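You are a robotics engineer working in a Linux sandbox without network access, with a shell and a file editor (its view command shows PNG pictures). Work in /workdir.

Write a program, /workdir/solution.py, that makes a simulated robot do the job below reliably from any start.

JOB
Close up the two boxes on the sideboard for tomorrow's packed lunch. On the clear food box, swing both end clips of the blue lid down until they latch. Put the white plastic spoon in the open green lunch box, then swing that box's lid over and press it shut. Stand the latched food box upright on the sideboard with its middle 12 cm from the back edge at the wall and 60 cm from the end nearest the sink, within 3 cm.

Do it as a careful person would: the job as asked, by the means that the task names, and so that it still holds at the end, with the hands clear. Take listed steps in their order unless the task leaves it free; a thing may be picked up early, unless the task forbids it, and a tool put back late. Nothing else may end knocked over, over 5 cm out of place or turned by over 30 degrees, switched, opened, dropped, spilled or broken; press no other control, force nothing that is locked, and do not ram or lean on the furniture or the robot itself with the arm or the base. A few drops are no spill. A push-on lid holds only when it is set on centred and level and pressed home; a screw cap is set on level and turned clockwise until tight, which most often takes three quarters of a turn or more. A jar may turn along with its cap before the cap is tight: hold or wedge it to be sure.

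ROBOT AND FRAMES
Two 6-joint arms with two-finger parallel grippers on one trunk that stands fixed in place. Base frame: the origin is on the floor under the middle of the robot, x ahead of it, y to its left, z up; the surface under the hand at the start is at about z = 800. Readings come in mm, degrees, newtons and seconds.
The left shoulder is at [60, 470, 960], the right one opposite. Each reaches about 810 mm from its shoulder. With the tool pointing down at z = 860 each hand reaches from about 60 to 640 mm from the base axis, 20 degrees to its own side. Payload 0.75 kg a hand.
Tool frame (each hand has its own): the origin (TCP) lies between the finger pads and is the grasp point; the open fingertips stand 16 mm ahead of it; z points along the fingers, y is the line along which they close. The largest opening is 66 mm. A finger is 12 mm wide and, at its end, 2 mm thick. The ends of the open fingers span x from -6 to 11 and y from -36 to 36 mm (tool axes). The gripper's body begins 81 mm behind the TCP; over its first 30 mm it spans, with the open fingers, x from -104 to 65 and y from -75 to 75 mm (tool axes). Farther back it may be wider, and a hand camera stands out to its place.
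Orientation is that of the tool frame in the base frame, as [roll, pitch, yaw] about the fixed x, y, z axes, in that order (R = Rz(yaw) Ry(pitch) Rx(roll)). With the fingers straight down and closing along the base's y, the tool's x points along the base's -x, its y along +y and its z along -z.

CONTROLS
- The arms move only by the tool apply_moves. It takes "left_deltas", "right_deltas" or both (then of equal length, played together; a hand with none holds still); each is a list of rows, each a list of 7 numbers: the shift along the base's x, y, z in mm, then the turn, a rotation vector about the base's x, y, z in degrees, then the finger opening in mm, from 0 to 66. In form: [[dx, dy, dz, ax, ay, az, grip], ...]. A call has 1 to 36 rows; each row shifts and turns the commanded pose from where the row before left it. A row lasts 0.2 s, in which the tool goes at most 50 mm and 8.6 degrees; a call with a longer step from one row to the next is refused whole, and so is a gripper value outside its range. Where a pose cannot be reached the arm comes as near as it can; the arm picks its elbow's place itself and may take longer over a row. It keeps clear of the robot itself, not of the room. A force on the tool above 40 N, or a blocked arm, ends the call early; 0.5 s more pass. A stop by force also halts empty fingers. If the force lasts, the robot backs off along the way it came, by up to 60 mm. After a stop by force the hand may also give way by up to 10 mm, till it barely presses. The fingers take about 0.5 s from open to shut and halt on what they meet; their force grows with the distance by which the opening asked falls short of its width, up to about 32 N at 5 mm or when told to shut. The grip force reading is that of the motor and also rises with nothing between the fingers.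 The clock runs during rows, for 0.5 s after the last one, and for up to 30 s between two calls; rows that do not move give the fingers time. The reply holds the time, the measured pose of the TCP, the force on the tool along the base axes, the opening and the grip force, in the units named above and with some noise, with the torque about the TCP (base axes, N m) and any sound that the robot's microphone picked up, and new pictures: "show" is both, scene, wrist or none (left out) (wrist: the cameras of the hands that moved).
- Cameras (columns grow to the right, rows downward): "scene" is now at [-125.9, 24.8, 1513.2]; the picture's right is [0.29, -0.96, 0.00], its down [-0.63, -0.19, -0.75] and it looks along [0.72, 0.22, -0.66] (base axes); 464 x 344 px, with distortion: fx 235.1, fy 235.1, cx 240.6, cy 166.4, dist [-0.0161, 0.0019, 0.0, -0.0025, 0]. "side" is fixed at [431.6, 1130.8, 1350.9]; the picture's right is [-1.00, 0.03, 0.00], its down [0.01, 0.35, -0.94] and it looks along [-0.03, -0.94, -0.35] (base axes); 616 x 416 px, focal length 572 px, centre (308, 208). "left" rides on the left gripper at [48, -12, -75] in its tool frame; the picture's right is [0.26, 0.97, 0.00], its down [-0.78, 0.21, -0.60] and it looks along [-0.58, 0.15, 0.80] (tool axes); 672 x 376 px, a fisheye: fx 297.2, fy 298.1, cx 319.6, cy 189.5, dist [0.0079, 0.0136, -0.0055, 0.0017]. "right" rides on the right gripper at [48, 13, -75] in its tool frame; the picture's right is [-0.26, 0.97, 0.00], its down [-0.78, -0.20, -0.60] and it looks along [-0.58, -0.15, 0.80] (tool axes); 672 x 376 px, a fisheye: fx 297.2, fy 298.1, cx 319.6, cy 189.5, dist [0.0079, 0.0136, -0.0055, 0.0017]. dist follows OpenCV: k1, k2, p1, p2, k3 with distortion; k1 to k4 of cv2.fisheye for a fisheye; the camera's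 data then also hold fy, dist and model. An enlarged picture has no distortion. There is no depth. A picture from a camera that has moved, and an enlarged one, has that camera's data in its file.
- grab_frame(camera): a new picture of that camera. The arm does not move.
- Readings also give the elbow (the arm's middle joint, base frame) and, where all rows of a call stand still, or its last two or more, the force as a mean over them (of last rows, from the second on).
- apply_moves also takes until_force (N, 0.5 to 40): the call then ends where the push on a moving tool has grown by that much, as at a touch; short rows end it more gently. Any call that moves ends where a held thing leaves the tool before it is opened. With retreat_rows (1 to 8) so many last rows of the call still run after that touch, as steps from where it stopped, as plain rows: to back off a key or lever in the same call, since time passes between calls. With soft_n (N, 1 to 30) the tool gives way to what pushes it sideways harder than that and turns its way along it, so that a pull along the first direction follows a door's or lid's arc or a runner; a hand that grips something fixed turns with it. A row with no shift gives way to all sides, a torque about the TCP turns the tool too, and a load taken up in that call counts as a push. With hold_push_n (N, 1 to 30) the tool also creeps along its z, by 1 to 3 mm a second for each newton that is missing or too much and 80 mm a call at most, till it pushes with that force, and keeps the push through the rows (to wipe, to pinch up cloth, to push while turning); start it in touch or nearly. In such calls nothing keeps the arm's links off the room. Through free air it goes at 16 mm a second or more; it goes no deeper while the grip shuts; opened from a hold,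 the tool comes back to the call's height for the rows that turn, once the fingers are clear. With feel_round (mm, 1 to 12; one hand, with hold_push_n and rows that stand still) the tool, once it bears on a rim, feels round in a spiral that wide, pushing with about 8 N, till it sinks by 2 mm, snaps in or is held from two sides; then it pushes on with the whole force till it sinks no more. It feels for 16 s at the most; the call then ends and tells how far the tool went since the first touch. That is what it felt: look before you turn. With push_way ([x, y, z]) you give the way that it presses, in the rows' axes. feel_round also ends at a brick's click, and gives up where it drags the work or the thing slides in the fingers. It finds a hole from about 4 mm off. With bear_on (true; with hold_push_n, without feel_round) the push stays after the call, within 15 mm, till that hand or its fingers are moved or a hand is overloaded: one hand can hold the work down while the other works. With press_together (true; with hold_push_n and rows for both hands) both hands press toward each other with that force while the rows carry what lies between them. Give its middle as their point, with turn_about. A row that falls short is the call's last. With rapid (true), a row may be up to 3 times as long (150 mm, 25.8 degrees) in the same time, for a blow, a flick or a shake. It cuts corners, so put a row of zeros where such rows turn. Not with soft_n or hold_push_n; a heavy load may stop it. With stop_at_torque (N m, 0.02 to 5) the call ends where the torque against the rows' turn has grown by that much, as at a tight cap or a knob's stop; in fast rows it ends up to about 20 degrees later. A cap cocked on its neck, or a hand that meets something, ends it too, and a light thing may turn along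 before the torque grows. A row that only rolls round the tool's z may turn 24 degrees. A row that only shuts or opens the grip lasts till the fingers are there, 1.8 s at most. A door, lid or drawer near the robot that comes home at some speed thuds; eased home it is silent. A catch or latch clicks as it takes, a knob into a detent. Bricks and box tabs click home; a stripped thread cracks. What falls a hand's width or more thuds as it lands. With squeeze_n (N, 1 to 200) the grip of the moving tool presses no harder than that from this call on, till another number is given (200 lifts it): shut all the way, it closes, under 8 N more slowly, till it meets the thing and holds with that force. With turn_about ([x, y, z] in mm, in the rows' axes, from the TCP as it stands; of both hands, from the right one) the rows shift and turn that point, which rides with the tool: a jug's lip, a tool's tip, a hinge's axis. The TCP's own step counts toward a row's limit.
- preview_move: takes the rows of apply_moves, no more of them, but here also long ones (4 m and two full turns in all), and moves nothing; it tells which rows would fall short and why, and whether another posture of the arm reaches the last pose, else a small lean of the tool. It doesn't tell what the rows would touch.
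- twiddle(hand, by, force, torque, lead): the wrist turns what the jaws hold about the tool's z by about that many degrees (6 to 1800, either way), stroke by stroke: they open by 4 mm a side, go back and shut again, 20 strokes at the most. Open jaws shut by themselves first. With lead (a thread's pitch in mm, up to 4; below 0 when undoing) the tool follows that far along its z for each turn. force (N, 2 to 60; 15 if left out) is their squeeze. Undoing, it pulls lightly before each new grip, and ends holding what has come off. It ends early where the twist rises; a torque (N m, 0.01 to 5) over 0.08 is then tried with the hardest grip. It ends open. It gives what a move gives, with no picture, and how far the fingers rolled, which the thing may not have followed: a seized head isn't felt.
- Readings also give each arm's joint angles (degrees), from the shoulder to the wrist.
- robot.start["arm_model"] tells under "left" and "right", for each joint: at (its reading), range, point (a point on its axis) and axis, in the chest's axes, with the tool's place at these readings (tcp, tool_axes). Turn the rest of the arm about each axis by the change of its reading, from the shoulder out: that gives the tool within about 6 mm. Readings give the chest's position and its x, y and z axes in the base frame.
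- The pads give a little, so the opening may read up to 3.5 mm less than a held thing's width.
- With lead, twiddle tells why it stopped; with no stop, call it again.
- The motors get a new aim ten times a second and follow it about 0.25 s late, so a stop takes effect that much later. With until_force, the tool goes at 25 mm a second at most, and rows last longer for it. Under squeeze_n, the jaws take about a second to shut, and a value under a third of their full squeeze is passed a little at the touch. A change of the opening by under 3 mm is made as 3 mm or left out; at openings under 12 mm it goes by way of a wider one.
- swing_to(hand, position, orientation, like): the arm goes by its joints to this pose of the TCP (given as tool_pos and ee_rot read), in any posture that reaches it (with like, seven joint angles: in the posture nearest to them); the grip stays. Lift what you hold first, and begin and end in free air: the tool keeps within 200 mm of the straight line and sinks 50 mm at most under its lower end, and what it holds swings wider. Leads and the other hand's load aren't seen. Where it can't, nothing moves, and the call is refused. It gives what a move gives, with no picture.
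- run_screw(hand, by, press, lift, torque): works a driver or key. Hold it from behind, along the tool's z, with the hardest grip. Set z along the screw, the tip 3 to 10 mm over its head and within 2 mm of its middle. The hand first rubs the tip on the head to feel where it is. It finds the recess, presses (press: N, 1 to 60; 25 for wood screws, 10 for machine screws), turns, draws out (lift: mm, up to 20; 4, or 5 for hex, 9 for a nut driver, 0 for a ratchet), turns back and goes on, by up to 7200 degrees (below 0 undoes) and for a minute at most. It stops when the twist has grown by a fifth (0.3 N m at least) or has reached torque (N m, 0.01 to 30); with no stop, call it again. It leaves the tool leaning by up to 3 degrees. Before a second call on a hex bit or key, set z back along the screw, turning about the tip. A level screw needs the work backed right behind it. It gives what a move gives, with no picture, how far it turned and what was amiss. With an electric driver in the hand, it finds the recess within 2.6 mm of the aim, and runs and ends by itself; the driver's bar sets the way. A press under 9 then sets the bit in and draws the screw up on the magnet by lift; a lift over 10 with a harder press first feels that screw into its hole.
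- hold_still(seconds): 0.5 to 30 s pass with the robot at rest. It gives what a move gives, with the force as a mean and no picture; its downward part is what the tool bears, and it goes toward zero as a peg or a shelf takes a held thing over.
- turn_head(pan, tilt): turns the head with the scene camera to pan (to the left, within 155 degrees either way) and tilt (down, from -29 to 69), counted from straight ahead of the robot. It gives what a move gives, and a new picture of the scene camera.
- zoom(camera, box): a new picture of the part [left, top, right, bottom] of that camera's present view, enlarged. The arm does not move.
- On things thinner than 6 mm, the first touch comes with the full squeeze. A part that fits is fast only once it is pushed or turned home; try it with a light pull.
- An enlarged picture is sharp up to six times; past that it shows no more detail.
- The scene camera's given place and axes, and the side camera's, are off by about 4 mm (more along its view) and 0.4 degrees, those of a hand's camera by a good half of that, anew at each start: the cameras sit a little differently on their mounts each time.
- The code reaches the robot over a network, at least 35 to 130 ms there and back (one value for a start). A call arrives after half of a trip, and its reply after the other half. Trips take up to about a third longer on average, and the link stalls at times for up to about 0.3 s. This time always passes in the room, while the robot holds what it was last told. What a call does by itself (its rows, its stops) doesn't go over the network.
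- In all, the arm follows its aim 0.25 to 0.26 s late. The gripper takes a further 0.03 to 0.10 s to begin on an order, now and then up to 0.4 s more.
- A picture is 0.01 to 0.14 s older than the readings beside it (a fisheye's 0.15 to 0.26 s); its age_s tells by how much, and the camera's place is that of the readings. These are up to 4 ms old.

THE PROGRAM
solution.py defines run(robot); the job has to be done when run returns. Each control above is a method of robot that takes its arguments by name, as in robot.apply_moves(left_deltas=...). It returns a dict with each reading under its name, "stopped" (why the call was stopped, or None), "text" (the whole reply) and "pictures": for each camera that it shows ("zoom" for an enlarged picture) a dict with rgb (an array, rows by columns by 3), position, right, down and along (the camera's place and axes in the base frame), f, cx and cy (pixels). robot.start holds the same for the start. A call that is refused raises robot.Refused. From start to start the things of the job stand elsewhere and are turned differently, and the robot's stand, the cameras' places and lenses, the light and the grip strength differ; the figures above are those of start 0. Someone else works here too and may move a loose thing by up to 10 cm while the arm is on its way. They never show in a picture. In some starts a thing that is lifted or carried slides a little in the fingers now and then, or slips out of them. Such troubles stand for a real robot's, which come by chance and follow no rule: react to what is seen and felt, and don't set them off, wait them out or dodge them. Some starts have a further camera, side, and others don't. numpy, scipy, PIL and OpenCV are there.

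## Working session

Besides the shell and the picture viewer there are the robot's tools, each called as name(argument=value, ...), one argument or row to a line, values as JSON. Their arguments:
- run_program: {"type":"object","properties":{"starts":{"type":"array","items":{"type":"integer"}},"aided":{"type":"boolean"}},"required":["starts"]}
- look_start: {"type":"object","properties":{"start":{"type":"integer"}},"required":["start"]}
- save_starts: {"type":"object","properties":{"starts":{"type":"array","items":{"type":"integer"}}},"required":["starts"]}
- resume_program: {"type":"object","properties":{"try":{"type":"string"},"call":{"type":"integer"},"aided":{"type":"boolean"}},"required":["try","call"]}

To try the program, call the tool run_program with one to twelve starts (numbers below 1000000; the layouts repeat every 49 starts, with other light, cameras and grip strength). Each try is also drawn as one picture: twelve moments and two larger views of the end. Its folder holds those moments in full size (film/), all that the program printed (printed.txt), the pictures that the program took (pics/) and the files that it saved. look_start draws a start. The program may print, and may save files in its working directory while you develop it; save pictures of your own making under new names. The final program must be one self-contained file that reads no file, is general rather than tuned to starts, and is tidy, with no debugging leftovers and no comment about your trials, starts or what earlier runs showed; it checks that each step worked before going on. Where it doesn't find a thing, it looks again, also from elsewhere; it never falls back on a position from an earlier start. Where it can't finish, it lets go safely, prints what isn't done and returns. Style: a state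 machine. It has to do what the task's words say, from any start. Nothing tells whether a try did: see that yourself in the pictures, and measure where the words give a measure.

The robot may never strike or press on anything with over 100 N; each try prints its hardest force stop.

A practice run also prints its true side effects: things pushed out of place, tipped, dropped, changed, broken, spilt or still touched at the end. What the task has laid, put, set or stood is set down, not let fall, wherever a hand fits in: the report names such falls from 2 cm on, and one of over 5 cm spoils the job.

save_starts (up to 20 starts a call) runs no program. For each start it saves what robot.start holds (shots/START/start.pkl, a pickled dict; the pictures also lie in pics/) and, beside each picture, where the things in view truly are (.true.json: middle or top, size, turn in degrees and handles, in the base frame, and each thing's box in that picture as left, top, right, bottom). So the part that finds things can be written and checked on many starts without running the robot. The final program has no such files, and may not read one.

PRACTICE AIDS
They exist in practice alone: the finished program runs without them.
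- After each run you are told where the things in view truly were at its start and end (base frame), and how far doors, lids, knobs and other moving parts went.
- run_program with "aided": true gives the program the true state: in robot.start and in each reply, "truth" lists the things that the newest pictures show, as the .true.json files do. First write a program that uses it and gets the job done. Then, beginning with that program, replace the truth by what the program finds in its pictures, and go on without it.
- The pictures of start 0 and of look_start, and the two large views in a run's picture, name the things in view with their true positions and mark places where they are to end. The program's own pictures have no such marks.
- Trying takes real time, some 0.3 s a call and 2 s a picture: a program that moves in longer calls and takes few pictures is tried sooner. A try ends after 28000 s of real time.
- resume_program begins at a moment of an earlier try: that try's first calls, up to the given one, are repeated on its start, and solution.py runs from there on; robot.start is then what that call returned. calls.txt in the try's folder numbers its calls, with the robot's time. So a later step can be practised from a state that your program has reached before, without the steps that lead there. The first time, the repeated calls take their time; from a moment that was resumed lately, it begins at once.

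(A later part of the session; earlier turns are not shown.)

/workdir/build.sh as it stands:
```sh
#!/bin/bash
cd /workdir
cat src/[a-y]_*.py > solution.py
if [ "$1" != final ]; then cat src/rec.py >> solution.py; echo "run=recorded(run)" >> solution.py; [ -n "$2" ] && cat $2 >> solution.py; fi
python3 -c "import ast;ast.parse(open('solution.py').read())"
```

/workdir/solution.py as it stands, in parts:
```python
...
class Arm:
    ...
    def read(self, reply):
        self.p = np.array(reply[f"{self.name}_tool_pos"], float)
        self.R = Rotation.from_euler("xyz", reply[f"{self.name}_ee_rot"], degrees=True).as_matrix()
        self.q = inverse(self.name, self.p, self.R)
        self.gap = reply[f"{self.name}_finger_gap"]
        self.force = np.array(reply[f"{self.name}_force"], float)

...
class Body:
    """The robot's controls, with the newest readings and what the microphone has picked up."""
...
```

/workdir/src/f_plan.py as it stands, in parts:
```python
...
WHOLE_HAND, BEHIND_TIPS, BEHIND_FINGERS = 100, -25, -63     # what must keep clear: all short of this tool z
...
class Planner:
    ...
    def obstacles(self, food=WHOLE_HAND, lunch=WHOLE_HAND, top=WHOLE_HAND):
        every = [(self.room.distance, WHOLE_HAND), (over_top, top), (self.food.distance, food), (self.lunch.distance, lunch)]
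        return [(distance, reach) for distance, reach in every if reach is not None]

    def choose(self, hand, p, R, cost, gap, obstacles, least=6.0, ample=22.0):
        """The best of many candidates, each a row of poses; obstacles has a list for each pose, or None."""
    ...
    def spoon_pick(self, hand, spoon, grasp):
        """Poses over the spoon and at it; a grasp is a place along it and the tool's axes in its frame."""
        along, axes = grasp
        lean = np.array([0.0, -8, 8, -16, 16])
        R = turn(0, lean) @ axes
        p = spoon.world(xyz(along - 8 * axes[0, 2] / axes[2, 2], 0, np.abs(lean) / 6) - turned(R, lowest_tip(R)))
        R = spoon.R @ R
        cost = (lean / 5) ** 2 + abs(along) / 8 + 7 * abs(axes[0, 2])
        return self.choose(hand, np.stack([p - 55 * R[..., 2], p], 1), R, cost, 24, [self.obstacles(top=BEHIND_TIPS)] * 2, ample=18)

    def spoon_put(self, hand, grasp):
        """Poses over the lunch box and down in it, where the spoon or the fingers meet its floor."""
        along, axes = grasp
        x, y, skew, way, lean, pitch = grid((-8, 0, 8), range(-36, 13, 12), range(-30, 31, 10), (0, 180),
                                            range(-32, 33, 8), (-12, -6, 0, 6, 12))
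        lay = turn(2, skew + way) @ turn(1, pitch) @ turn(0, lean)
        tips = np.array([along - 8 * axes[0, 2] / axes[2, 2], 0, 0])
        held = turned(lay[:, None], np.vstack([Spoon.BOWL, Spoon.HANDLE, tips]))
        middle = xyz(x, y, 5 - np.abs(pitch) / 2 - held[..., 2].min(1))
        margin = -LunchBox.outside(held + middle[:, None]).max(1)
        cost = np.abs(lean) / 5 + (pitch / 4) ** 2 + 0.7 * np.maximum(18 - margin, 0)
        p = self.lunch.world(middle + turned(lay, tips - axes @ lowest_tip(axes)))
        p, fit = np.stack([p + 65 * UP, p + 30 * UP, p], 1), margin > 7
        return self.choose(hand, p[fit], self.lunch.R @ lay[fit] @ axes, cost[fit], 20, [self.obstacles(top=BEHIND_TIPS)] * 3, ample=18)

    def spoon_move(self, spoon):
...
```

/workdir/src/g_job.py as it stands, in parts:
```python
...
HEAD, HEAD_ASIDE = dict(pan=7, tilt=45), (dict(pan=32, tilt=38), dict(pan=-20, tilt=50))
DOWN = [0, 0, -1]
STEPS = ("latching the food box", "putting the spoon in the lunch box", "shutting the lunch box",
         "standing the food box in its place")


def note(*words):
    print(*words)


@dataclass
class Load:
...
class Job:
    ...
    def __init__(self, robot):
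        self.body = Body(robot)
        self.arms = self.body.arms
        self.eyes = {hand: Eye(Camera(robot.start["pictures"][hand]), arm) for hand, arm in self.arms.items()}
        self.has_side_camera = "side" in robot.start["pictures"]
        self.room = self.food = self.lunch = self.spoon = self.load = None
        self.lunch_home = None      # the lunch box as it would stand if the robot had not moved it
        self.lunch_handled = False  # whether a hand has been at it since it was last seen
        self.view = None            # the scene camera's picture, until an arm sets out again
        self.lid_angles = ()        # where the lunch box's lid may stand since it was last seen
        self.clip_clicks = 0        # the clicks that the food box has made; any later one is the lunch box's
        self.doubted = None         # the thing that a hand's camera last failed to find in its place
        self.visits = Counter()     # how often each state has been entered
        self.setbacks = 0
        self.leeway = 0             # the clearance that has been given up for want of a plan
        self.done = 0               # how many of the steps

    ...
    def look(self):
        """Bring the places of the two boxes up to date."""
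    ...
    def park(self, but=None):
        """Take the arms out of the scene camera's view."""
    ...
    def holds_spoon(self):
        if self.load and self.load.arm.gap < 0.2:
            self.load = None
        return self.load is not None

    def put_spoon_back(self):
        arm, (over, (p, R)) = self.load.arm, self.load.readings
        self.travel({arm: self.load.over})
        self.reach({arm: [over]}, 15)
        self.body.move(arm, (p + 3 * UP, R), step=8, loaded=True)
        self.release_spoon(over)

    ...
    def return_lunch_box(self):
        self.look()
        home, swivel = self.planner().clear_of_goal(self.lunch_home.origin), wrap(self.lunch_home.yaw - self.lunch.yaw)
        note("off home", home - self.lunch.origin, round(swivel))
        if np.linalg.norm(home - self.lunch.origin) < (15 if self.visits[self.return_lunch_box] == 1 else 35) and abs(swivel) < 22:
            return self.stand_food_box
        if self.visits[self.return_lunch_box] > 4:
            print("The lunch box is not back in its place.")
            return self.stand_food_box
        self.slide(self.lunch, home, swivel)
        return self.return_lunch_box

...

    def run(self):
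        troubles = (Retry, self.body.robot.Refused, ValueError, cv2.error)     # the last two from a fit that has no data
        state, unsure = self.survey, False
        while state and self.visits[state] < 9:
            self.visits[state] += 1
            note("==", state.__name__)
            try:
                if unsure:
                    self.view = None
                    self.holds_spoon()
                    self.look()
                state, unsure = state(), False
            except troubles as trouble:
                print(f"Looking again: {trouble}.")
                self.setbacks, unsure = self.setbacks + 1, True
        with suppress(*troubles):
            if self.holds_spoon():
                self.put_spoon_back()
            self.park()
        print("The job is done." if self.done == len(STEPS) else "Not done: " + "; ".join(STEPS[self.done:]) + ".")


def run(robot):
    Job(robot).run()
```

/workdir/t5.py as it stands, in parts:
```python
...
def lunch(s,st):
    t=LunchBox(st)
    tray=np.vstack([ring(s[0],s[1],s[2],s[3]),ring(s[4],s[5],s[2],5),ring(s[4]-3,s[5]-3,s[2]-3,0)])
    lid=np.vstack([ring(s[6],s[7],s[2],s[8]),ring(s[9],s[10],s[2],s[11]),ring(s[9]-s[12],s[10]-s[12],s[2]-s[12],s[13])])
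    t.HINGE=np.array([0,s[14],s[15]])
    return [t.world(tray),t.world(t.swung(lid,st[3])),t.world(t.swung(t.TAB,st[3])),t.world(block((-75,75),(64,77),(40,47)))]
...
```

```bash
cd /workdir && grep -H "seen \(left\|right\) spoon" runs/02[4-9]*/out.txt | awk '$NF<0.6' | cut -c1-120 | head -20; cp -r src old/src_dev_ctx6 && python3 - <<'E'
import re
s=open('src/g_job.py').read()
s=s.replace('''def note(*words):
    print(*words)


''','')
s=''.join(l for l in s.splitlines(True) if not l.strip().startswith('note('))
a=s.index('    def run(self):'); b=s.index('def run(robot):')
s=s[:a]+'''    def let_go(self):
        """Lay down what is still held and take the hands clear; tells whether that has worked."""
        with suppress(*self.troubles):
            if self.holds_spoon():
                self.put_spoon_back()
            self.park()
            return True
        self.setbacks += 1
        return False

    def run(self):
        state, unsure = self.survey, False
        while state and self.visits[state] < MOST_VISITS:
            self.visits[state] += 1
            try:
                if unsure:
                    self.view = None
                    self.holds_spoon()
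                    self.look()
                state, unsure = state(), False
            except self.troubles as trouble:
                print(f"Looking again: {trouble}.")
                self.setbacks, unsure = self.setbacks + 1, True
        if not any(self.let_go() for _ in range(3)):
            print("The hands could not be taken clear.")
        print("The job is done." if self.done == len(STEPS) else "Not done: " + "; ".join(STEPS[self.done:]) + ".")


'''+s[b:]
s=s.replace('''        self.body = Body(robot)
''','''        self.body = Body(robot)
        self.troubles = (Retry, robot.Refused, ValueError, cv2.error)      # the last two come of a fit without data
''')
s=s.replace('DOWN = [0, 0, -1]\n','DOWN = [0, 0, -1]\nMOST_VISITS = 9     # to one state, before the job is given up\n')
open('src/g_job.py','w').write(s)
E
./build.sh final; python3 -m pyflakes solution.py 2>&1 | head; python3 - <<'E'
import ast,re,collections
src=open('/workdir/solution.py').read(); t=ast.parse(src)
names=[n.name for n in ast.walk(t) if isinstance(n,(ast.FunctionDef,ast.ClassDef))]
for n in ast.walk(t):
    if isinstance(n,ast.Name) and isinstance(n.ctx,ast.Store): names.append(n.id)
    if isinstance(n,ast.Attribute) and isinstance(n.ctx,ast.Store): names.append(n.attr)
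    if isinstance(n,ast.alias): names.append(n.asname or n.name)
print([n for n in set(names) if len(re.findall(r'\b%s\b'%re.escape(n),src))<2])
print(len(src.splitlines()),max(map(len,src.splitlines())),[i+1 for i,l in enumerate(src.splitlines()) if len(l)>130])
print(re.findall(r'.*(?:truth|open\(|pickle|note\().*',src))
E
sed -n '/the job$/,$p' solution.py | sed -n '1,140p'
```

```text
runs/024_start123/out.txt:seen left spoon [519.8 522.5  19.2] 0.58 0.21
runs/024_start123/out.txt:seen right spoon [392.  101.1  94.4] 0.80 0.38
runs/024_start123/out.txt:seen left spoon [521.1 455.9 152.6] 0.71 0.24
runs/024_start123/out.txt:seen right spoon [500.1 106.5  77.1] 0.64 0.57
runs/024_start123/out.txt:seen right spoon [391.4 110.2  95. ] 0.68 0.52
runs/024_start123/out.txt:seen left spoon [524.4 476.5 174.1] 0.71 0.42
runs/024_start123/out.txt:seen right spoon [500.9 102.8  75.3] 0.63 0.53
runs/024_start123/out.txt:seen right spoon [ 782.5 -448.6  200.1] 0.62 0.22
runs/024_start123/out.txt:seen left spoon [517.3 456.8 156.3] 0.69 0.23
runs/024_start123/out.txt:seen right spoon [503.4  97.   85.2] 0.64 0.59
runs/024_start123/out.txt:seen right spoon [385.8 124.  287.5] 0.68 0.35
runs/024_start123/out.txt:seen left spoon [519.3 478.  176.6] 0.65 0.51
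runs/024_start123/out.txt:seen right spoon [499.3 105.5  75.8] 0.63 0.56
runs/024_start123/out.txt:seen right spoon [394.3  99.4  94.8] 0.78 0.39
runs/024_start123/out.txt:seen left spoon [513.4 477.7 175. ] 0.64 0.52
runs/024_start123/out.txt:seen right spoon [392.4  83.5 280.5] 0.75 0.46
runs/024_start123/out.txt:seen left spoon [460.  478.2  -3.5] 0.36 0.52
runs/024_start123/out.txt:seen right spoon [ 390.3 -201.2   84.6] 0.64 0.21
python3.13: No module named pyflakes
[]
1546 136 [1007, 1022, 1500]
[]
# ---------------------------------------------------------------- the job

PARKED = {hand: (xyz(265, 1.02 * at[1], 1040), pointing(0, 0)) for hand, at in SHOULDER.items()}
HEAD, HEAD_ASIDE = dict(pan=7, tilt=45), (dict(pan=32, tilt=38), dict(pan=-20, tilt=50))
DOWN = [0, 0, -1]
MOST_VISITS = 9     # to one state, before the job is given up
STEPS = ("latching the food box", "putting the spoon in the lunch box", "shutting the lunch box",
         "standing the food box in its place")


@dataclass
class Load:
    """The spoon in a hand: the grasp, its points in the tool frame, the pose over its old place and the readings there."""
    arm: Arm
    grasp: tuple
    points: np.ndarray
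    over: tuple
    readings: list


class Job:
    """The state machine. A state looks, then either hands over or does its work and comes round again to check it."""

    def __init__(self, robot):
        self.body = Body(robot)
        self.troubles = (Retry, robot.Refused, ValueError, cv2.error)      # the last two come of a fit without data
        self.arms = self.body.arms
        self.eyes = {hand: Eye(Camera(robot.start["pictures"][hand]), arm) for hand, arm in self.arms.items()}
        self.has_side_camera = "side" in robot.start["pictures"]
        self.room = self.food = self.lunch = self.spoon = self.load = None
        self.lunch_home = None      # the lunch box as it would stand if the robot had not moved it
        self.lunch_handled = False  # whether a hand has been at it since it was last seen
        self.view = None            # the scene camera's picture, until an arm sets out again
        self.lid_angles = ()        # where the lunch box's lid may stand since it was last seen
        self.clip_clicks = 0        # the clicks that the food box has made; any later one is the lunch box's
        self.doubted = None         # the thing that a hand's camera last failed to find in its place
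        self.visits = Counter()     # how often each state has been entered
        self.setbacks = 0
        self.leeway = 0             # the clearance that has been given up for want of a plan
        self.done = 0               # how many of the steps

    # ------------------------------------------------------------ looking

    def things(self):
        return [thing for thing in (self.food, self.lunch, self.spoon) if thing]

    def blockers(self, camera, kind=None):
        """The arms, and the things that stand nearer to a camera than the one of this kind."""
        parts = [part for arm in self.arms.values()
                 for part in arm_parts(arm)[:4 if np.linalg.norm(arm.p - camera.position) < 120 else None]]
        things = sorted(self.things(), key=lambda thing: np.linalg.norm(thing.origin - camera.position))
        for thing in things if kind in map(type, things) else ():
            if type(thing) is kind:
                break
            parts += thing.parts()
        return parts

    def views(self, kind):
        """The scene camera's picture, and then pictures from elsewhere, each with its camera's name."""
        yield "scene", self.view
        for aside in HEAD_ASIDE:
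            self.body.turn_head(aside)
            yield "scene", self.body.picture("scene")
        if self.has_side_camera:
            yield "side", self.body.picture("side")
        if kind is Spoon:
            yield from (self.peek(box) for box in (self.lunch, self.food))
        else:
            yield from ((hand, self.body.picture(hand)) for hand in self.arms)

    def plausible(self, thing):
        """Whether a find lies on the sideboard and, if it is the spoon, not within the food box."""
        return ((self.room is None or self.room.bears(thing))
                and (type(thing) is not Spoon or self.food.distance(thing.origin + 30 * UP) > -10))

    def measure(self, kind, name, view, yaw=None):
        """A thing of this kind in a camera's view, measured in an enlarged picture where that helps; or None."""
        walls = self.lunch.near_walls(view.position) if view.fisheye and kind is Spoon else []
        for thing in [thing for thing in search(kind, view, self.blockers(view) + walls, yaw) if self.plausible(thing)][:1]:
            close = view if view.fisheye else self.body.enlarged(name, view, np.vstack(thing.parts()))
            sight = Sight(close, kind.mask(close.rgb), self.blockers(view, None if view.fisheye else kind) + walls)
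            thing = fitted(thing, sight)
            if kind is LunchBox and thing.angles[0] < 35:
                thing = fitted(LunchBox([*thing.state[:3], LunchBox.LID_DOWN]), sight, free=3)
            overlap, shown = sight.match(thing.parts())
            least_shown = 0.6 if kind is Spoon and not self.lunch.contains(thing) else 0.3 if view.fisheye else 0.4
            if overlap > kind.least_overlap and shown > least_shown:
                return thing
        return None

    def locate(self, kind, yaw=None):
        for name, view in self.views(kind):
            thing = self.measure(kind, name, view, yaw) or yaw is not None and self.measure(kind, name, view)
            if thing:
                if view is not self.view:
                    self.view = None
                return thing
        self.view = None
        raise Retry(f"the {kind.name} is not to be seen")

    def scene(self):
        if self.view is None:
            self.park()
            self.body.turn_head(HEAD)
            self.view = self.body.picture("scene")
        return self.view

    def look(self):
        """Bring the places of the two boxes up to date."""
        if self.view is None:
            self.scene()
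            self.food = self.locate(FoodBox)
            self.scene()
            before, self.lunch = self.lunch, self.locate(LunchBox, self.lunch and self.lunch.yaw)
            if not self.lunch_handled:
                self.lunch_home = LunchBox(self.lunch_home.state + self.lunch.state - before.state) if before else self.lunch
            self.lunch_handled, self.lid_angles = False, ()

    def align(self, arm, thing, spread):
        """Find how far a hand truly stands off its reading, from its own camera's view of a thing.

        A poorer match will do where the thing was doubted before and has since been seen at the same place.
        """
        camera = self.body.picture(arm.name)
        held = [self.load.points @ arm.R.T + arm.p] if self.load else []
        sight = Sight(camera, thing.mask(camera.rgb), self.blockers(camera.corrected(arm.p, arm.error), type(thing)) + held)
        parts = thing.parts()

        def model(error):
            return [(part - arm.p - error[:3]) @ from_vector(error[3:]) + arm.p for part in parts]

        error, overlap = sight.best_fit(model, arm.error, spread)
        confirmed = type(self.doubted) is type(thing) and np.abs(self.doubted.state - thing.state)[:3].max() < 4
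        if (overlap < thing.least_overlap - (0.25 if confirmed else 0.06)
                or np.linalg.norm(error[:3]) > 30 or np.linalg.norm(error[3:]) > 13):
            self.doubted = thing
            raise Retry(f"the {thing.name} is not where it was")
        arm.error = error
        return camera.corrected(arm.p, error)
```

```bash
cd /workdir && python3 - <<'E'
s=open('src/f_plan.py').read()
s=s.replace('''        return self.choose(hand, np.stack([p - 55 * R[..., 2], p], 1), R, cost, 24, [self.obstacles(top=BEHIND_TIPS)] * 2, ample=18)
''','''        obstacles = [self.obstacles(top=BEHIND_TIPS)] * 2
        return self.choose(hand, np.stack([p - 55 * R[..., 2], p], 1), R, cost, 24, obstacles, ample=18)
''')
s=s.replace('''        return self.choose(hand, p[fit], self.lunch.R @ lay[fit] @ axes, cost[fit], 20, [self.obstacles(top=BEHIND_TIPS)] * 3, ample=18)
''','''        obstacles = [self.obstacles(top=BEHIND_TIPS)] * 3
        return self.choose(hand, p[fit], self.lunch.R @ lay[fit] @ axes, cost[fit], 20, obstacles, ample=18)
''')
open('src/f_plan.py','w').write(s)
s=open('src/g_job.py').read()
s=s.replace('''        if np.linalg.norm(home - self.lunch.origin) < (15 if self.visits[self.return_lunch_box] == 1 else 35) and abs(swivel) < 22:
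            return self.stand_food_box
        if self.visits[self.return_lunch_box] > 4:
''','''        visits = self.visits[self.return_lunch_box]
        if np.linalg.norm(home - self.lunch.origin) < (15 if visits == 1 else 35) and abs(swivel) < 22:
            return self.stand_food_box
        if visits > 4:
''')
open('src/g_job.py','w').write(s)
E
./build.sh final; awk 'length>130' solution.py; sed -n '/ states$/,$p' solution.py; md5sum solution.py
```

```text
    # ------------------------------------------------------------ states

    def survey(self):
        self.view = None
        self.look()
        view = self.scene()
        self.spoon = self.measure(Spoon, "scene", view)
        room = Room.find(view, self.things(), self.blockers(view))
        if room is None:
            raise Retry("the sideboard's edges are not to be seen")
        close = self.body.enlarged("scene", view, room.world(block((-400, 0), (-720, 0), (0,))))
        room = Room.find(close, self.things(), self.blockers(view)) or room
        room.map_clutter(view, self.things(), self.blockers(view))
        self.room = room
        return self.latch_clips

    def latch_clips(self):
        self.look()
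        if self.body.clicks >= 2 and self.food.angles.max() < 60:
            self.done, self.clip_clicks = 1, self.body.clicks
            return self.take_spoon
        if self.made_room(self.food, Planner.clips, 28):
            return self.latch_clips
        poses = self.approach(self.food, 0, *self.planner().clips())
        for stage in (1, 2):
            self.reach({arm: some[stage:stage + 1] for arm, some in poses.items()}, 10)
        inward = {arm: unit(some[3][0] - some[2][0]) for arm, some in poses.items()}
        if self.body.follow({arm: arm.line(some[3:], 4) for arm, some in poses.items()}, loaded=True):
            self.body.squeeze(inward, lambda: self.body.clicks >= 2)
        self.body.follow({arm: arm.line([(arm.p - 22 * inward[arm], arm.R)], 10) for arm in poses})
        self.body.follow({arm: arm.line([(some[0][0] - 6 * inward[arm], some[0][1])], 15) for arm, some in poses.items()})
        return self.latch_clips

    def take_spoon(self):
        self.look()
        self.scene()
        self.spoon = self.locate(Spoon)
        if self.lunch.contains(self.spoon):
            return self.spoon_packed()
        self.park()
        pick, grasp = self.planner().spoon_move(self.spoon)
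        if not pick and self.made_room(self.lunch, Planner.spoon_picks, 12):
            return self.take_spoon
        (arm, (over, down)), = self.approach(self.spoon, 28, pick).items()
        self.touch_down(arm, down, 3)
        self.body.grip(arm, 0)
        points = (np.vstack(self.spoon.parts()) - pick.poses[1][0]) @ pick.poses[1][1]
        self.load, self.spoon = Load(arm, grasp, points, pick.poses[0], [over, (arm.p, arm.R)]), None
        self.body.move(arm, over, step=12)
        return self.lay_spoon

    def lay_spoon(self):
        if not self.holds_spoon():
            return self.take_spoon
        put = self.planner().spoon_put(self.load.arm.name, self.load.grasp)
        if not put:
            self.put_spoon_back()
            return self.take_spoon
        (arm, (over, low, down)), = self.approach(self.lunch, 0, put).items()
        self.reach({arm: [low]}, 12)
        self.body.move(arm, down, step=8, loaded=True)
        self.release_spoon(low, over)
        self.spoon = self.measure(Spoon, *self.peek(self.lunch))
        return self.spoon_packed() if self.spoon and self.lunch.contains(self.spoon) else self.take_spoon

    def spoon_packed(self):
        self.done = 2
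        return self.swing_lid

    def swing_lid(self):
        self.look()
        if self.lunch.angles[0] < 15:
            self.spoon = None
            return self.press_lid
        if self.made_room(self.lunch, Planner.lid_pushes, 22):
            return self.swing_lid
        (arm, (_, behind, *sweep)), = self.approach(self.lunch, 0, *self.planner().lid_pushes()).items()
        self.reach({arm: [behind]}, 12)
        self.lid_angles = np.linspace(0, min(self.lunch.angles[0], 55), 4)
        self.body.move(arm, *sweep, step=8)
        return self.swing_lid

    def press_lid(self):
        self.look()
        if self.lunch.angles[0] > 15:
            return self.swing_lid
        if self.body.clicks > self.clip_clicks:
            self.done = 3
            return self.return_lunch_box
        plan = best_of(self.planner().lid_press(hand) for hand in self.arms)
        (arm, (over, near, _)), = self.approach(self.lunch, 0, plan).items()
        self.reach({arm: [near]}, 15, settle=False)
        for force in (12, 20, 30):
            if self.body.clicks == self.clip_clicks:
                self.body.follow({arm: []}, rest=12, hold_push_n=force, push_way=DOWN)
        self.body.move(arm, over)
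        return self.press_lid

    def return_lunch_box(self):
        self.look()
        home, swivel = self.planner().clear_of_goal(self.lunch_home.origin), wrap(self.lunch_home.yaw - self.lunch.yaw)
        visits = self.visits[self.return_lunch_box]
        if np.linalg.norm(home - self.lunch.origin) < (15 if visits == 1 else 35) and abs(swivel) < 22:
            return self.stand_food_box
        if visits > 4:
            print("The lunch box is not back in its place.")
            return self.stand_food_box
        self.slide(self.lunch, home, swivel)
        return self.return_lunch_box

    def stand_food_box(self):
        self.look()
        goal = self.room.goal()
        if np.linalg.norm(goal - self.food.origin) < min(6 + 3 * self.visits[self.stand_food_box], 22):
            self.done = 4
            return None
        self.slide(self.food, goal)
        return self.stand_food_box

    def let_go(self):
        """Lay down what is still held and take the hands clear; tells whether that has worked."""
        with suppress(*self.troubles):
            if self.holds_spoon():
                self.put_spoon_back()
            self.park()
            return True
        self.setbacks += 1
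        return False

    def run(self):
        state, unsure = self.survey, False
        while state and self.visits[state] < MOST_VISITS:
            self.visits[state] += 1
            try:
                if unsure:
                    self.view = None
                    self.holds_spoon()
                    self.look()
                state, unsure = state(), False
            except self.troubles as trouble:
                print(f"Looking again: {trouble}.")
                self.setbacks, unsure = self.setbacks + 1, True
        if not any(self.let_go() for _ in range(3)):
            print("The hands could not be taken clear.")
        print("The job is done." if self.done == len(STEPS) else "Not done: " + "; ".join(STEPS[self.done:]) + ".")


def run(robot):
    Job(robot).run()
b85b0a7414648ae42cfa4e75b09e59ed  solution.py
```

run_program(
  starts=[40,41,42,43,44,45,46,47,48,72,77,83],
)

```text
start 40: the program ran to its end; ended at 225 s after 104 calls; force stops 0; side effects: none; picture: runs/031_start40/film.png
truly, at the start (base frame, mm): left food box clip middle [500.0, -217.0, 863.0], turned to 100.0 degrees (shut 0.0, open 100.0); right food box clip middle [500.0, -23.0, 863.0], turned to 100.0 degrees (shut 0.0, open 100.0); plastic spoon middle [396.0, 317.0, 806.0], turned 102.0 degrees; lunch box middle [628.0, 199.0, 821.0], turned 138.0 degrees; lunch box lid middle [554.0, 115.0, 910.0], turned to 105.0 degrees (shut 0.0, open 105.0); food box middle [500.0, -120.0, 830.0], turned 90.0 degrees; sideboard top top [538.0, -200.0, 800.0], turned -90.0 degrees; napkin middle [499.0, -721.0, 801.0], its own corners [[347.0, -581.0, 801.0], [359.0, -862.0, 802.0], [642.0, -856.0, 801.0], [631.0, -574.0, 801.0]], 100%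 lying open; lid middle [500.0, -120.0, 859.0], turned 90.0 degrees; lid middle [648.0, -500.0, 907.0], turned -95.0 degrees; dial middle [690.0, -620.0, 848.0], turned to 0.0 degrees (shut 0.0, open 355.0); tea tin middle [648.0, -500.0, 856.0], turned -95.0 degrees
truly, at the end (base frame, mm): left food box clip middle [631.0, -188.0, 852.0], turned to 0.0 degrees (shut 0.0, open 100.0); right food box clip middle [625.0, -18.0, 852.0], turned to 0.0 degrees (shut 0.0, open 100.0); plastic spoon middle [636.0, 203.0, 810.0], turned -50.0 degrees; lunch box middle [629.0, 199.0, 822.0], turned 138.0 degrees; lunch box lid middle [631.0, 201.0, 867.0], turned to -0.0 degrees (shut 0.0, open 105.0); food box middle [628.0, -103.0, 830.0], turned 92.0 degrees; sideboard top top [538.0, -200.0, 800.0], turned -90.0 degrees; lid middle [648.0, -500.0, 907.0], turned -95.0 degrees; napkin middle [499.0, -721.0, 801.0], its own corners [[347.0, -581.0, 801.0], [359.0, -862.0, 802.0], [642.0, -856.0, 801.0], [631.0, -574.0, 801.0]], 100% lying open; tea tin middle [648.0, -500.0, 856.0], turned -95.0 degrees; fragrant rice box middle [648.0, -360.0, 885.0], turned -90.0 degrees; kettle switch middle [351.0, 903.0, 948.0], turned to 0.0 degrees (shut 0.0, open 14.0); cereal bowl middle [650.0, 420.0, 834.0], turned 90.0 degrees
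truly, parts that move: left food box clip turns from 0 (shut) to 100 (open) degrees: 100 at the start, -0 to 100 on the way, 0 at the end; right food box clip turns from 0 (shut) to 100 (open) degrees: 100 at the start, -0 to 100 on the way, 0 at the end; lunch box lid turns from 0 (shut) to 105 (open) degrees: 105 at the start, -0 to 105 on the way, -0 at the end; dial turns from 0 (shut) to 355 (open) degrees: 0 at the start, 0 to 0 on the way, 0 at the end; kettle switch turns from 0 (shut) to 14 (open) degrees: 0 at the start, 0 to 0 on the way, 0 at the end; top sideboard drawer slides from 0 (shut) to 308 (open) mm: 0 at the start, 0 to 0 on the way, 0 at the end; middle sideboard drawer slides from 0 (shut) to 308 (open) mm: 0 at the start, 0 to 0 on the way, 0 at the end; left sideboard door turns from 0 (shut) to 108 (open) degrees: 0 at the start, 0 to 0 on the way, 0 at the end
The job is done.

start 41: the program ran to its end; ended at 220 s after 102 calls; force stops 0; side effects: none; picture: runs/031_start41/film.png
truly, at the start (base frame, mm): left food box clip middle [450.0, -167.0, 863.0], turned to 100.0 degrees (shut 0.0, open 100.0); right food box clip middle [450.0, 28.0, 863.0], turned to 100.0 degrees (shut 0.0, open 100.0); plastic spoon middle [353.0, 226.0, 806.0], turned 101.0 degrees; lunch box middle [553.0, 213.0, 821.0], turned 81.0 degrees; lunch box lid middle [442.0, 230.0, 910.0], turned to 105.0 degrees (shut 0.0, open 105.0); food box middle [450.0, -70.0, 830.0], turned 90.0 degrees; sideboard top top [488.0, -150.0, 800.0], turned -90.0 degrees; napkin middle [450.0, -671.0, 801.0], its own corners [[297.0, -531.0, 801.0], [309.0, -812.0, 802.0], [593.0, -805.0, 801.0], [581.0, -524.0, 801.0]], 100% lying open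; lid middle [450.0, -70.0, 859.0], turned 90.0 degrees; lid middle [598.0, -450.0, 907.0], turned -95.0 degrees; dial middle [640.0, -570.0, 848.0], turned to 0.0 degrees (shut 0.0, open 355.0); kitchen timer middle [640.0, -570.0, 817.0], turned 90.0 degrees; tea tin middle [598.0, -450.0, 856.0], turned -95.0 degrees
truly, at the end (base frame, mm): left food box clip middle [556.0, -122.0, 852.0], turned to 0.0 degrees (shut 0.0, open 100.0); right food box clip middle [597.0, 43.0, 852.0], turned to 0.0 degrees (shut 0.0, open 100.0); plastic spoon middle [537.0, 213.0, 810.0], turned 62.0 degrees; lunch box middle [552.0, 213.0, 821.0], turned 81.0 degrees; lunch box lid middle [555.0, 213.0, 867.0], turned to -0.0 degrees (shut 0.0, open 105.0); food box middle [576.0, -40.0, 830.0], turned 76.0 degrees; sideboard top top [488.0, -150.0, 800.0], turned -90.0 degrees; napkin middle [450.0, -671.0, 801.0], its own corners [[297.0, -531.0, 801.0], [309.0, -812.0, 802.0], [593.0, -805.0, 801.0], [581.0, -524.0, 801.0]], 100% lying open; lid middle [598.0, -450.0, 907.0], turned -95.0 degrees; tea tin middle [598.0, -450.0, 856.0], turned -95.0 degrees; cereal bowl middle [600.0, 470.0, 834.0], turned 90.0 degrees; fragrant rice box middle [598.0, -310.0, 885.0], turned -90.0 degrees; dial middle [640.0, -570.0, 848.0], turned to 0.0 degrees (shut 0.0, open 355.0)
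truly, parts that move: left food box clip turns from 0 (shut) to 100 (open) degrees: 100 at the start, -0 to 100 on the way, 0 at the end; right food box clip turns from 0 (shut) to 100 (open) degrees: 100 at the start, 0 to 100 on the way, 0 at the end; lunch box lid turns from 0 (shut) to 105 (open) degrees: 105 at the start, -0 to 105 on the way, -0 at the end; dial turns from 0 (shut) to 355 (open) degrees: 0 at the start, 0 to 0 on the way, 0 at the end; top sideboard drawer slides from 0 (shut) to 308 (open) mm: 0 at the start, 0 to 0 on the way, 0 at the end; left sideboard door turns from 0 (shut) to 108 (open) degrees: 0 at the start, 0 to 0 on the way, 0 at the end
The job is done.

start 42: the program ran to its end; ended at 207 s after 103 calls; force stops 0; side effects: none; picture: runs/031_start42/film.png
truly, at the start (base frame, mm): left food box clip middle [450.0, -267.0, 863.0], turned to 100.0 degrees (shut 0.0, open 100.0); right food box clip middle [450.0, -73.0, 863.0], turned to 100.0 degrees (shut 0.0, open 100.0); plastic spoon middle [338.0, 230.0, 806.0], turned -100.0 degrees; lunch box middle [549.0, 152.0, 821.0], turned 111.0 degrees; lunch box lid middle [444.0, 112.0, 910.0], turned to 105.0 degrees (shut 0.0, open 105.0); food box middle [450.0, -170.0, 830.0], turned 90.0 degrees; sideboard top top [488.0, -250.0, 800.0], turned -90.0 degrees; lid middle [450.0, -170.0, 859.0], turned 90.0 degrees
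truly, at the end (base frame, mm): left food box clip middle [563.0, -236.0, 852.0], turned to 0.0 degrees (shut 0.0, open 100.0); right food box clip middle [583.0, -67.0, 852.0], turned to 0.0 degrees (shut 0.0, open 100.0); plastic spoon middle [537.0, 145.0, 810.0], turned -78.0 degrees; lunch box middle [549.0, 152.0, 822.0], turned 111.0 degrees; lunch box lid middle [551.0, 153.0, 867.0], turned to -0.0 degrees (shut 0.0, open 105.0); food box middle [573.0, -152.0, 830.0], turned 83.0 degrees; sideboard top top [488.0, -250.0, 800.0], turned -90.0 degrees; lid middle [598.0, -550.0, 907.0], turned -95.0 degrees; fragrant rice box middle [598.0, -410.0, 885.0], turned -90.0 degrees; tea tin middle [598.0, -550.0, 856.0], turned -95.0 degrees; cereal bowl middle [600.0, 370.0, 834.0], turned 90.0 degrees; napkin middle [449.0, -771.0, 801.0], its own corners [[297.0, -631.0, 801.0], [309.0, -912.0, 802.0], [592.0, -906.0, 801.0], [581.0, -624.0, 801.0]], 100% lying open; kettle middle [398.0, 877.0, 1024.0], turned -90.0 degrees; kettle lid middle [399.0, 905.0, 1125.0], turned to -0.0 degrees (shut 0.0, open 82.0)
truly, parts that move: left food box clip turns from 0 (shut) to 100 (open) degrees: 100 at the start, -0 to 100 on the way, 0 at the end; right food box clip turns from 0 (shut) to 100 (open) degrees: 100 at the start, -0 to 100 on the way, 0 at the end; lunch box lid turns from 0 (shut) to 105 (open) degrees: 105 at the start, -0 to 105 on the way, -0 at the end; top sideboard drawer slides from 0 (shut) to 308 (open) mm: 0 at the start, 0 to 0 on the way, 0 at the end; dial turns from 0 (shut) to 355 (open) degrees: 0 at the start, 0 to 0 on the way, 0 at the end; kettle lid turns from 0 (shut) to 82 (open) degrees: -0 at the start, -0 to -0 on the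 way, -0 at the end; left sideboard door turns from 0 (shut) to 108 (open) degrees: 0 at the start, 0 to 0 on the way, 0 at the end; kettle switch turns from 0 (shut) to 14 (open) degrees: 0 at the start, 0 to 0 on the way, 0 at the end
The job is done.

start 43: the program ran to its end; ended at 273 s after 124 calls; force stops 0; side effects: none; picture: runs/031_start43/film.png
truly, at the start (base frame, mm): left food box clip middle [500.0, -267.0, 863.0], turned to 100.0 degrees (shut 0.0, open 100.0); right food box clip middle [500.0, -73.0, 863.0], turned to 100.0 degrees (shut 0.0, open 100.0); plastic spoon middle [372.0, 156.0, 806.0], turned 54.0 degrees; lunch box middle [596.0, 120.0, 821.0], turned 82.0 degrees; lunch box lid middle [485.0, 135.0, 910.0], turned to 105.0 degrees (shut 0.0, open 105.0); food box middle [500.0, -170.0, 830.0], turned 90.0 degrees; napkin middle [499.0, -771.0, 801.0], its own corners [[347.0, -631.0, 801.0], [359.0, -912.0, 802.0], [642.0, -906.0, 801.0], [631.0, -624.0, 801.0]], 100% lying open; lid middle [500.0, -170.0, 859.0], turned 90.0 degrees; lid middle [648.0, -550.0, 907.0], turned -95.0 degrees
truly, at the end (base frame, mm): left food box clip middle [615.0, -237.0, 852.0], turned to 0.0 degrees (shut 0.0, open 100.0); right food box clip middle [638.0, -68.0, 852.0], turned to 0.0 degrees (shut 0.0, open 100.0); plastic spoon middle [623.0, 119.0, 810.0], turned -96.0 degrees; lunch box middle [589.0, 122.0, 822.0], turned 83.0 degrees; lunch box lid middle [592.0, 122.0, 867.0], turned to -0.0 degrees (shut 0.0, open 105.0); food box middle [627.0, -153.0, 830.0], turned 82.0 degrees; sideboard top top [538.0, -250.0, 800.0], turned -90.0 degrees; kettle switch middle [351.0, 853.0, 948.0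], turned to 0.0 degrees (shut 0.0, open 14.0); lid middle [648.0, -550.0, 907.0], turned -95.0 degrees; fragrant rice box middle [648.0, -410.0, 885.0], turned -90.0 degrees; tea tin middle [648.0, -550.0, 856.0], turned -95.0 degrees; napkin middle [499.0, -771.0, 801.0], its own corners [[347.0, -631.0, 801.0], [359.0, -912.0, 802.0], [642.0, -906.0, 801.0], [631.0, -624.0, 801.0]], 100% lying open
truly, parts that move: left food box clip turns from 0 (shut) to 100 (open) degrees: 100 at the start, -0 to 100 on the way, 0 at the end; right food box clip turns from 0 (shut) to 100 (open) degrees: 100 at the start, -0 to 100 on the way, 0 at the end; lunch box lid turns from 0 (shut) to 105 (open) degrees: 105 at the start, -0 to 105 on the way, -0 at the end; kettle switch turns from 0 (shut) to 14 (open) degrees: 0 at the start, 0 to 0 on the way, 0 at the end; top sideboard drawer slides from 0 (shut) to 308 (open) mm: 0 at the start, 0 to 0 on the way, 0 at the end; dial turns from 0 (shut) to 355 (open) degrees: 0 at the start, 0 to 0 on the way, 0 at the end; left sideboard door turns from 0 (shut) to 108 (open) degrees: 0 at the start, 0 to 0 on the way, 0 at the end
The job is done.

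start 44: the program ran to its end; ended at 214 s after 102 calls; force stops 0; side effects: none; picture: runs/031_start44/film.png
truly, at the start (base frame, mm): left food box clip middle [500.0, -217.0, 863.0], turned to 100.0 degrees (shut 0.0, open 100.0); right food box clip middle [500.0, -22.0, 863.0], turned to 100.0 degrees (shut 0.0, open 100.0); plastic spoon middle [419.0, 283.0, 806.0], turned -52.0 degrees; lunch box middle [610.0, 183.0, 821.0], turned 173.0 degrees; lunch box lid middle [597.0, 72.0, 910.0], turned to 105.0 degrees (shut 0.0, open 105.0); food box middle [500.0, -120.0, 830.0], turned 90.0 degrees; lid middle [500.0, -120.0, 859.0], turned 90.0 degrees
truly, at the end (base frame, mm): left food box clip middle [615.0, -174.0, 852.0], turned to 0.0 degrees (shut 0.0, open 100.0); right food box clip middle [639.0, -6.0, 852.0], turned to 0.0 degrees (shut 0.0, open 100.0); plastic spoon middle [610.0, 180.0, 810.0], turned 3.0 degrees; lunch box middle [611.0, 182.0, 822.0], turned 174.0 degrees; lunch box lid middle [612.0, 185.0, 867.0], turned to -0.0 degrees (shut 0.0, open 105.0); food box middle [627.0, -90.0, 830.0], turned 82.0 degrees; sideboard top top [538.0, -200.0, 800.0], turned -90.0 degrees; lid middle [648.0, -500.0, 907.0], turned -95.0 degrees; napkin middle [500.0, -721.0, 801.0], its own corners [[347.0, -581.0, 801.0], [359.0, -862.0, 802.0], [643.0, -855.0, 801.0], [631.0, -574.0, 801.0]], 100% lying open; tea tin middle [648.0, -500.0, 856.0], turned -95.0 degrees; kettle switch middle [351.0, 903.0, 948.0], turned to 0.0 degrees (shut 0.0, open 14.0)
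truly, parts that move: left food box clip turns from 0 (shut) to 100 (open) degrees: 100 at the start, -0 to 100 on the way, 0 at the end; right food box clip turns from 0 (shut) to 100 (open) degrees: 100 at the start, -0 to 100 on the way, 0 at the end; lunch box lid turns from 0 (shut) to 105 (open) degrees: 105 at the start, -0 to 105 on the way, -0 at the end; kettle switch turns from 0 (shut) to 14 (open) degrees: 0 at the start, 0 to 0 on the way, 0 at the end; top sideboard drawer slides from 0 (shut) to 308 (open) mm: 0 at the start, 0 to 0 on the way, 0 at the end; dial turns from 0 (shut) to 355 (open) degrees: 0 at the start, 0 to 0 on the way, 0 at the end; left sideboard door turns from 0 (shut) to 108 (open) degrees: 0 at the start, 0 to 0 on the way, 0 at the end
The job is done.

start 45: the program ran to its end; ended at 230 s after 111 calls; force stops 0; side effects: none; picture: runs/031_start45/film.png
truly, at the start (base frame, mm): left food box clip middle [500.0, -217.0, 863.0], turned to 100.0 degrees (shut 0.0, open 100.0); right food box clip middle [500.0, -22.0, 863.0], turned to 100.0 degrees (shut 0.0, open 100.0); plastic spoon middle [376.0, 279.0, 806.0], turned 50.0 degrees; lunch box middle [596.0, 166.0, 821.0], turned 167.0 degrees; lunch box lid middle [570.0, 57.0, 910.0], turned to 105.0 degrees (shut 0.0, open 105.0); food box middle [500.0, -120.0, 830.0], turned 90.0 degrees; sideboard top top [538.0, -200.0, 800.0], turned -90.0 degrees; lid middle [500.0, -120.0, 859.0], turned 90.0 degrees
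truly, at the end (base frame, mm): left food box clip middle [615.0, -188.0, 852.0], turned to 0.0 degrees (shut 0.0, open 100.0); right food box clip middle [638.0, -20.0, 852.0], turned to 0.0 degrees (shut 0.0, open 100.0); plastic spoon middle [595.0, 154.0, 810.0], turned -23.0 degrees; lunch box middle [598.0, 165.0, 822.0], turned 167.0 degrees; lunch box lid middle [598.0, 168.0, 867.0], turned to -0.0 degrees (shut 0.0, open 105.0); food box middle [627.0, -104.0, 830.0], turned 82.0 degrees; sideboard top top [538.0, -200.0, 800.0], turned -90.0 degrees; lid middle [648.0, -500.0, 907.0], turned -95.0 degrees; napkin middle [500.0, -721.0, 801.0], its own corners [[347.0, -581.0, 801.0], [359.0, -862.0, 802.0], [643.0, -855.0, 801.0], [631.0, -574.0, 801.0]], 100% lying open; tea tin middle [648.0, -500.0, 856.0], turned -95.0 degrees; fragrant rice box middle [648.0, -360.0, 885.0], turned -90.0 degrees; kettle switch middle [351.0, 903.0, 948.0], turned to 0.0 degrees (shut 0.0, open 14.0)
truly, parts that move: left food box clip turns from 0 (shut) to 100 (open) degrees: 100 at the start, -0 to 100 on the way, 0 at the end; right food box clip turns from 0 (shut) to 100 (open) degrees: 100 at the start, -0 to 100 on the way, 0 at the end; lunch box lid turns from 0 (shut) to 105 (open) degrees: 105 at the start, -0 to 105 on the way, -0 at the end; kettle switch turns from 0 (shut) to 14 (open) degrees: 0 at the start, 0 to 0 on the way, 0 at the end; top sideboard drawer slides from 0 (shut) to 308 (open) mm: 0 at the start, 0 to 0 on the way, 0 at the end; dial turns from 0 (shut) to 355 (open) degrees: 0 at the start, 0 to 0 on the way, 0 at the end; left sideboard door turns from 0 (shut) to 108 (open) degrees: 0 at the start, 0 to 0 on the way, 0 at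 the end
Looking again: the spoon is not where it was.
The job is done.

start 46: the program ran to its end; ended at 247 s after 119 calls; force stops 0; side effects: none; picture: runs/031_start46/film.png
truly, at the start (base frame, mm): left food box clip middle [500.0, -217.0, 863.0], turned to 100.0 degrees (shut 0.0, open 100.0); right food box clip middle [500.0, -23.0, 863.0], turned to 100.0 degrees (shut 0.0, open 100.0); plastic spoon middle [399.0, 82.0, 806.0], turned -171.0 degrees; lunch box middle [622.0, 168.0, 821.0], turned 110.0 degrees; lunch box lid middle [517.0, 130.0, 910.0], turned to 105.0 degrees (shut 0.0, open 105.0); food box middle [500.0, -120.0, 830.0], turned 90.0 degrees; sideboard top top [538.0, -200.0, 800.0], turned -90.0 degrees; napkin middle [499.0, -721.0, 801.0], its own corners [[347.0, -581.0, 801.0], [359.0, -862.0, 802.0], [642.0, -856.0, 801.0], [631.0, -574.0, 801.0]], 100% lying open; lid middle [500.0, -120.0, 859.0], turned 90.0 degrees; lid middle [648.0, -500.0, 907.0], turned -95.0 degrees
truly, at the end (base frame, mm): left food box clip middle [582.0, -169.0, 852.0], turned to 0.0 degrees (shut 0.0, open 100.0); right food box clip middle [673.0, -25.0, 852.0], turned to 0.0 degrees (shut 0.0, open 100.0); plastic spoon middle [632.0, 178.0, 810.0], turned 120.0 degrees; lunch box middle [615.0, 179.0, 822.0], turned 110.0 degrees; lunch box lid middle [618.0, 180.0, 867.0], turned to -0.0 degrees (shut 0.0, open 105.0); food box middle [627.0, -97.0, 830.0], turned 58.0 degrees; sideboard top top [538.0, -200.0, 800.0], turned -90.0 degrees; lid middle [648.0, -500.0, 907.0], turned -95.0 degrees; napkin middle [499.0, -721.0, 801.0], its own corners [[347.0, -581.0, 801.0], [359.0, -862.0, 802.0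], [642.0, -856.0, 801.0], [631.0, -574.0, 801.0]], 100% lying open; tea tin middle [648.0, -500.0, 856.0], turned -95.0 degrees; fragrant rice box middle [648.0, -360.0, 885.0], turned -90.0 degrees
truly, parts that move: left food box clip turns from 0 (shut) to 100 (open) degrees: 100 at the start, -0 to 100 on the way, 0 at the end; right food box clip turns from 0 (shut) to 100 (open) degrees: 100 at the start, 0 to 100 on the way, 0 at the end; lunch box lid turns from 0 (shut) to 105 (open) degrees: 105 at the start, -0 to 105 on the way, -0 at the end; kettle switch turns from 0 (shut) to 14 (open) degrees: 0 at the start, 0 to 0 on the way, 0 at the end; top sideboard drawer slides from 0 (shut) to 308 (open) mm: 0 at the start, 0 to 0 on the way, 0 at the end; left sideboard door turns from 0 (shut) to 108 (open) degrees: 0 at the start, 0 to 0 on the way, 0 at the end
Looking again: the spoon is not where it was.
The job is done.

start 47: the program ran to its end; ended at 253 s after 125 calls; force stops 0; side effects: none; picture: runs/031_start47/film.png
truly, at the start (base frame, mm): left food box clip middle [500.0, -167.0, 863.0], turned to 100.0 degrees (shut 0.0, open 100.0); right food box clip middle [500.0, 27.0, 863.0], turned to 100.0 degrees (shut 0.0, open 100.0); plastic spoon middle [418.0, 136.0, 806.0], turned -152.0 degrees; lunch box middle [605.0, 249.0, 821.0], turned -99.0 degrees; lunch box lid middle [716.0, 232.0, 910.0], turned to 105.0 degrees (shut 0.0, open 105.0); food box middle [500.0, -70.0, 830.0], turned 90.0 degrees; sideboard top top [538.0, -150.0, 800.0], turned -90.0 degrees; napkin middle [499.0, -671.0, 801.0], its own corners [[347.0, -531.0, 801.0], [359.0, -812.0, 802.0], [642.0, -806.0, 801.0],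 [631.0, -524.0, 801.0]], 100% lying open; lid middle [500.0, -70.0, 859.0], turned 90.0 degrees; lid middle [648.0, -450.0, 907.0], turned -95.0 degrees; dial middle [690.0, -570.0, 848.0], turned to 0.0 degrees (shut 0.0, open 355.0); kitchen timer middle [690.0, -570.0, 817.0], turned 90.0 degrees; tea tin middle [648.0, -450.0, 856.0], turned -95.0 degrees
truly, at the end (base frame, mm): left food box clip middle [629.0, -129.0, 852.0], turned to 0.0 degrees (shut 0.0, open 100.0); right food box clip middle [618.0, 40.0, 852.0], turned to 0.0 degrees (shut 0.0, open 100.0); plastic spoon middle [603.0, 242.0, 810.0], turned 90.0 degrees; lunch box middle [604.0, 244.0, 821.0], turned -99.0 degrees; lunch box lid middle [601.0, 245.0, 867.0], turned to -0.0 degrees (shut 0.0, open 105.0); food box middle [623.0, -44.0, 830.0], turned 94.0 degrees; sideboard top top [538.0, -150.0, 800.0], turned -90.0 degrees; napkin middle [499.0, -671.0, 801.0], its own corners [[347.0, -531.0, 801.0], [359.0, -812.0, 802.0], [642.0, -806.0, 801.0], [631.0, -524.0, 801.0]], 100% lying open; lid middle [648.0, -450.0, 907.0], turned -95.0 degrees; tea tin middle [648.0, -450.0, 856.0], turned -95.0 degrees
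truly, parts that move: left food box clip turns from 0 (shut) to 100 (open) degrees: 100 at the start, -0 to 100 on the way, 0 at the end; right food box clip turns from 0 (shut) to 100 (open) degrees: 100 at the start, -0 to 100 on the way, 0 at the end; lunch box lid turns from 0 (shut) to 105 (open) degrees: 105 at the start, -0 to 105 on the way, -0 at the end; dial turns from 0 (shut) to 355 (open) degrees: 0 at the start, 0 to 0 on the way, 0 at the end; top sideboard drawer slides from 0 (shut) to 308 (open) mm: 0 at the start, 0 to 0 on the way, 0 at the end; middle sideboard drawer slides from 0 (shut) to 308 (open) mm: 0 at the start, 0 to 0 on the way, 0 at the end; left sideboard door turns from 0 (shut) to 108 (open) degrees: 0 at the start, 0 to 0 on the way, 0 at the end
The job is done.

start 48: the simulator could not run this start; take another

start 72: the simulator could not run this start; take another

start 77: the program ran to its end; ended at 287 s after 135 calls; force stops 0; side effects: none; picture: runs/031_start77/film.png
truly, at the start (base frame, mm): left food box clip middle [450.0, -267.0, 863.0], turned to 100.0 degrees (shut 0.0, open 100.0); right food box clip middle [450.0, -73.0, 863.0], turned to 100.0 degrees (shut 0.0, open 100.0); plastic spoon middle [326.0, 66.0, 806.0], turned -71.0 degrees; lunch box middle [480.0, 155.0, 821.0], turned -99.0 degrees; lunch box lid middle [590.0, 138.0, 910.0], turned to 105.0 degrees (shut 0.0, open 105.0); food box middle [450.0, -170.0, 830.0], turned 90.0 degrees; sideboard top top [488.0, -250.0, 800.0], turned -90.0 degrees; lid middle [450.0, -170.0, 859.0], turned 90.0 degrees; left wall cupboard door middle [377.0, -51.0, 1548.0], turned to 0.0 degrees (shut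 0.0, open 108.0)
truly, at the end (base frame, mm): left food box clip middle [558.0, -240.0, 852.0], turned to 0.0 degrees (shut 0.0, open 100.0); right food box clip middle [587.0, -73.0, 852.0], turned to 0.0 degrees (shut 0.0, open 100.0); plastic spoon middle [478.0, 152.0, 810.0], turned 81.0 degrees; lunch box middle [476.0, 151.0, 822.0], turned -100.0 degrees; lunch box lid middle [474.0, 151.0, 867.0], turned to -0.0 degrees (shut 0.0, open 105.0); food box middle [572.0, -157.0, 830.0], turned 80.0 degrees; sideboard top top [488.0, -250.0, 800.0], turned -90.0 degrees; lid middle [598.0, -550.0, 907.0], turned -95.0 degrees; fragrant rice box middle [598.0, -410.0, 885.0], turned -90.0 degrees; tea tin middle [598.0, -550.0, 856.0], turned -95.0 degrees; kettle switch middle [301.0, 853.0, 948.0], turned to 0.0 degrees (shut 0.0, open 14.0); cereal bowl middle [600.0, 370.0, 834.0], turned 90.0 degrees; napkin middle [449.0, -771.0, 801.0], its own corners [[297.0, -631.0, 801.0], [309.0, -912.0, 802.0], [592.0, -906.0, 801.0], [581.0, -624.0, 801.0]], 100% lying open; kettle middle [398.0, 877.0, 1024.0], turned -90.0 degrees
truly, parts that move: left food box clip turns from 0 (shut) to 100 (open) degrees: 100 at the start, -0 to 100 on the way, 0 at the end; right food box clip turns from 0 (shut) to 100 (open) degrees: 100 at the start, -0 to 100 on the way, 0 at the end; lunch box lid turns from 0 (shut) to 105 (open) degrees: 105 at the start, -0 to 105 on the way, -0 at the end; left wall cupboard door turns from 0 (shut) to 108 (open) degrees: 0 at the start, 0 to 0 on the way, 0 at the end; kettle switch turns from 0 (shut) to 14 (open) degrees: 0 at the start, 0 to 0 on the way, 0 at the end; top sideboard drawer slides from 0 (shut) to 308 (open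) mm: 0 at the start, 0 to 0 on the way, 0 at the end; dial turns from 0 (shut) to 355 (open) degrees: 0 at the start, 0 to 0 on the way, 0 at the end; left sideboard door turns from 0 (shut) to 108 (open) degrees: 0 at the start, 0 to 0 on the way, 0 at the end
Looking again: the food box is not where it was.
Looking again: the food box is not where it was.
Looking again: the lunch box is not where it was.
The job is done.

start 83: the simulator could not run this start; take another
```

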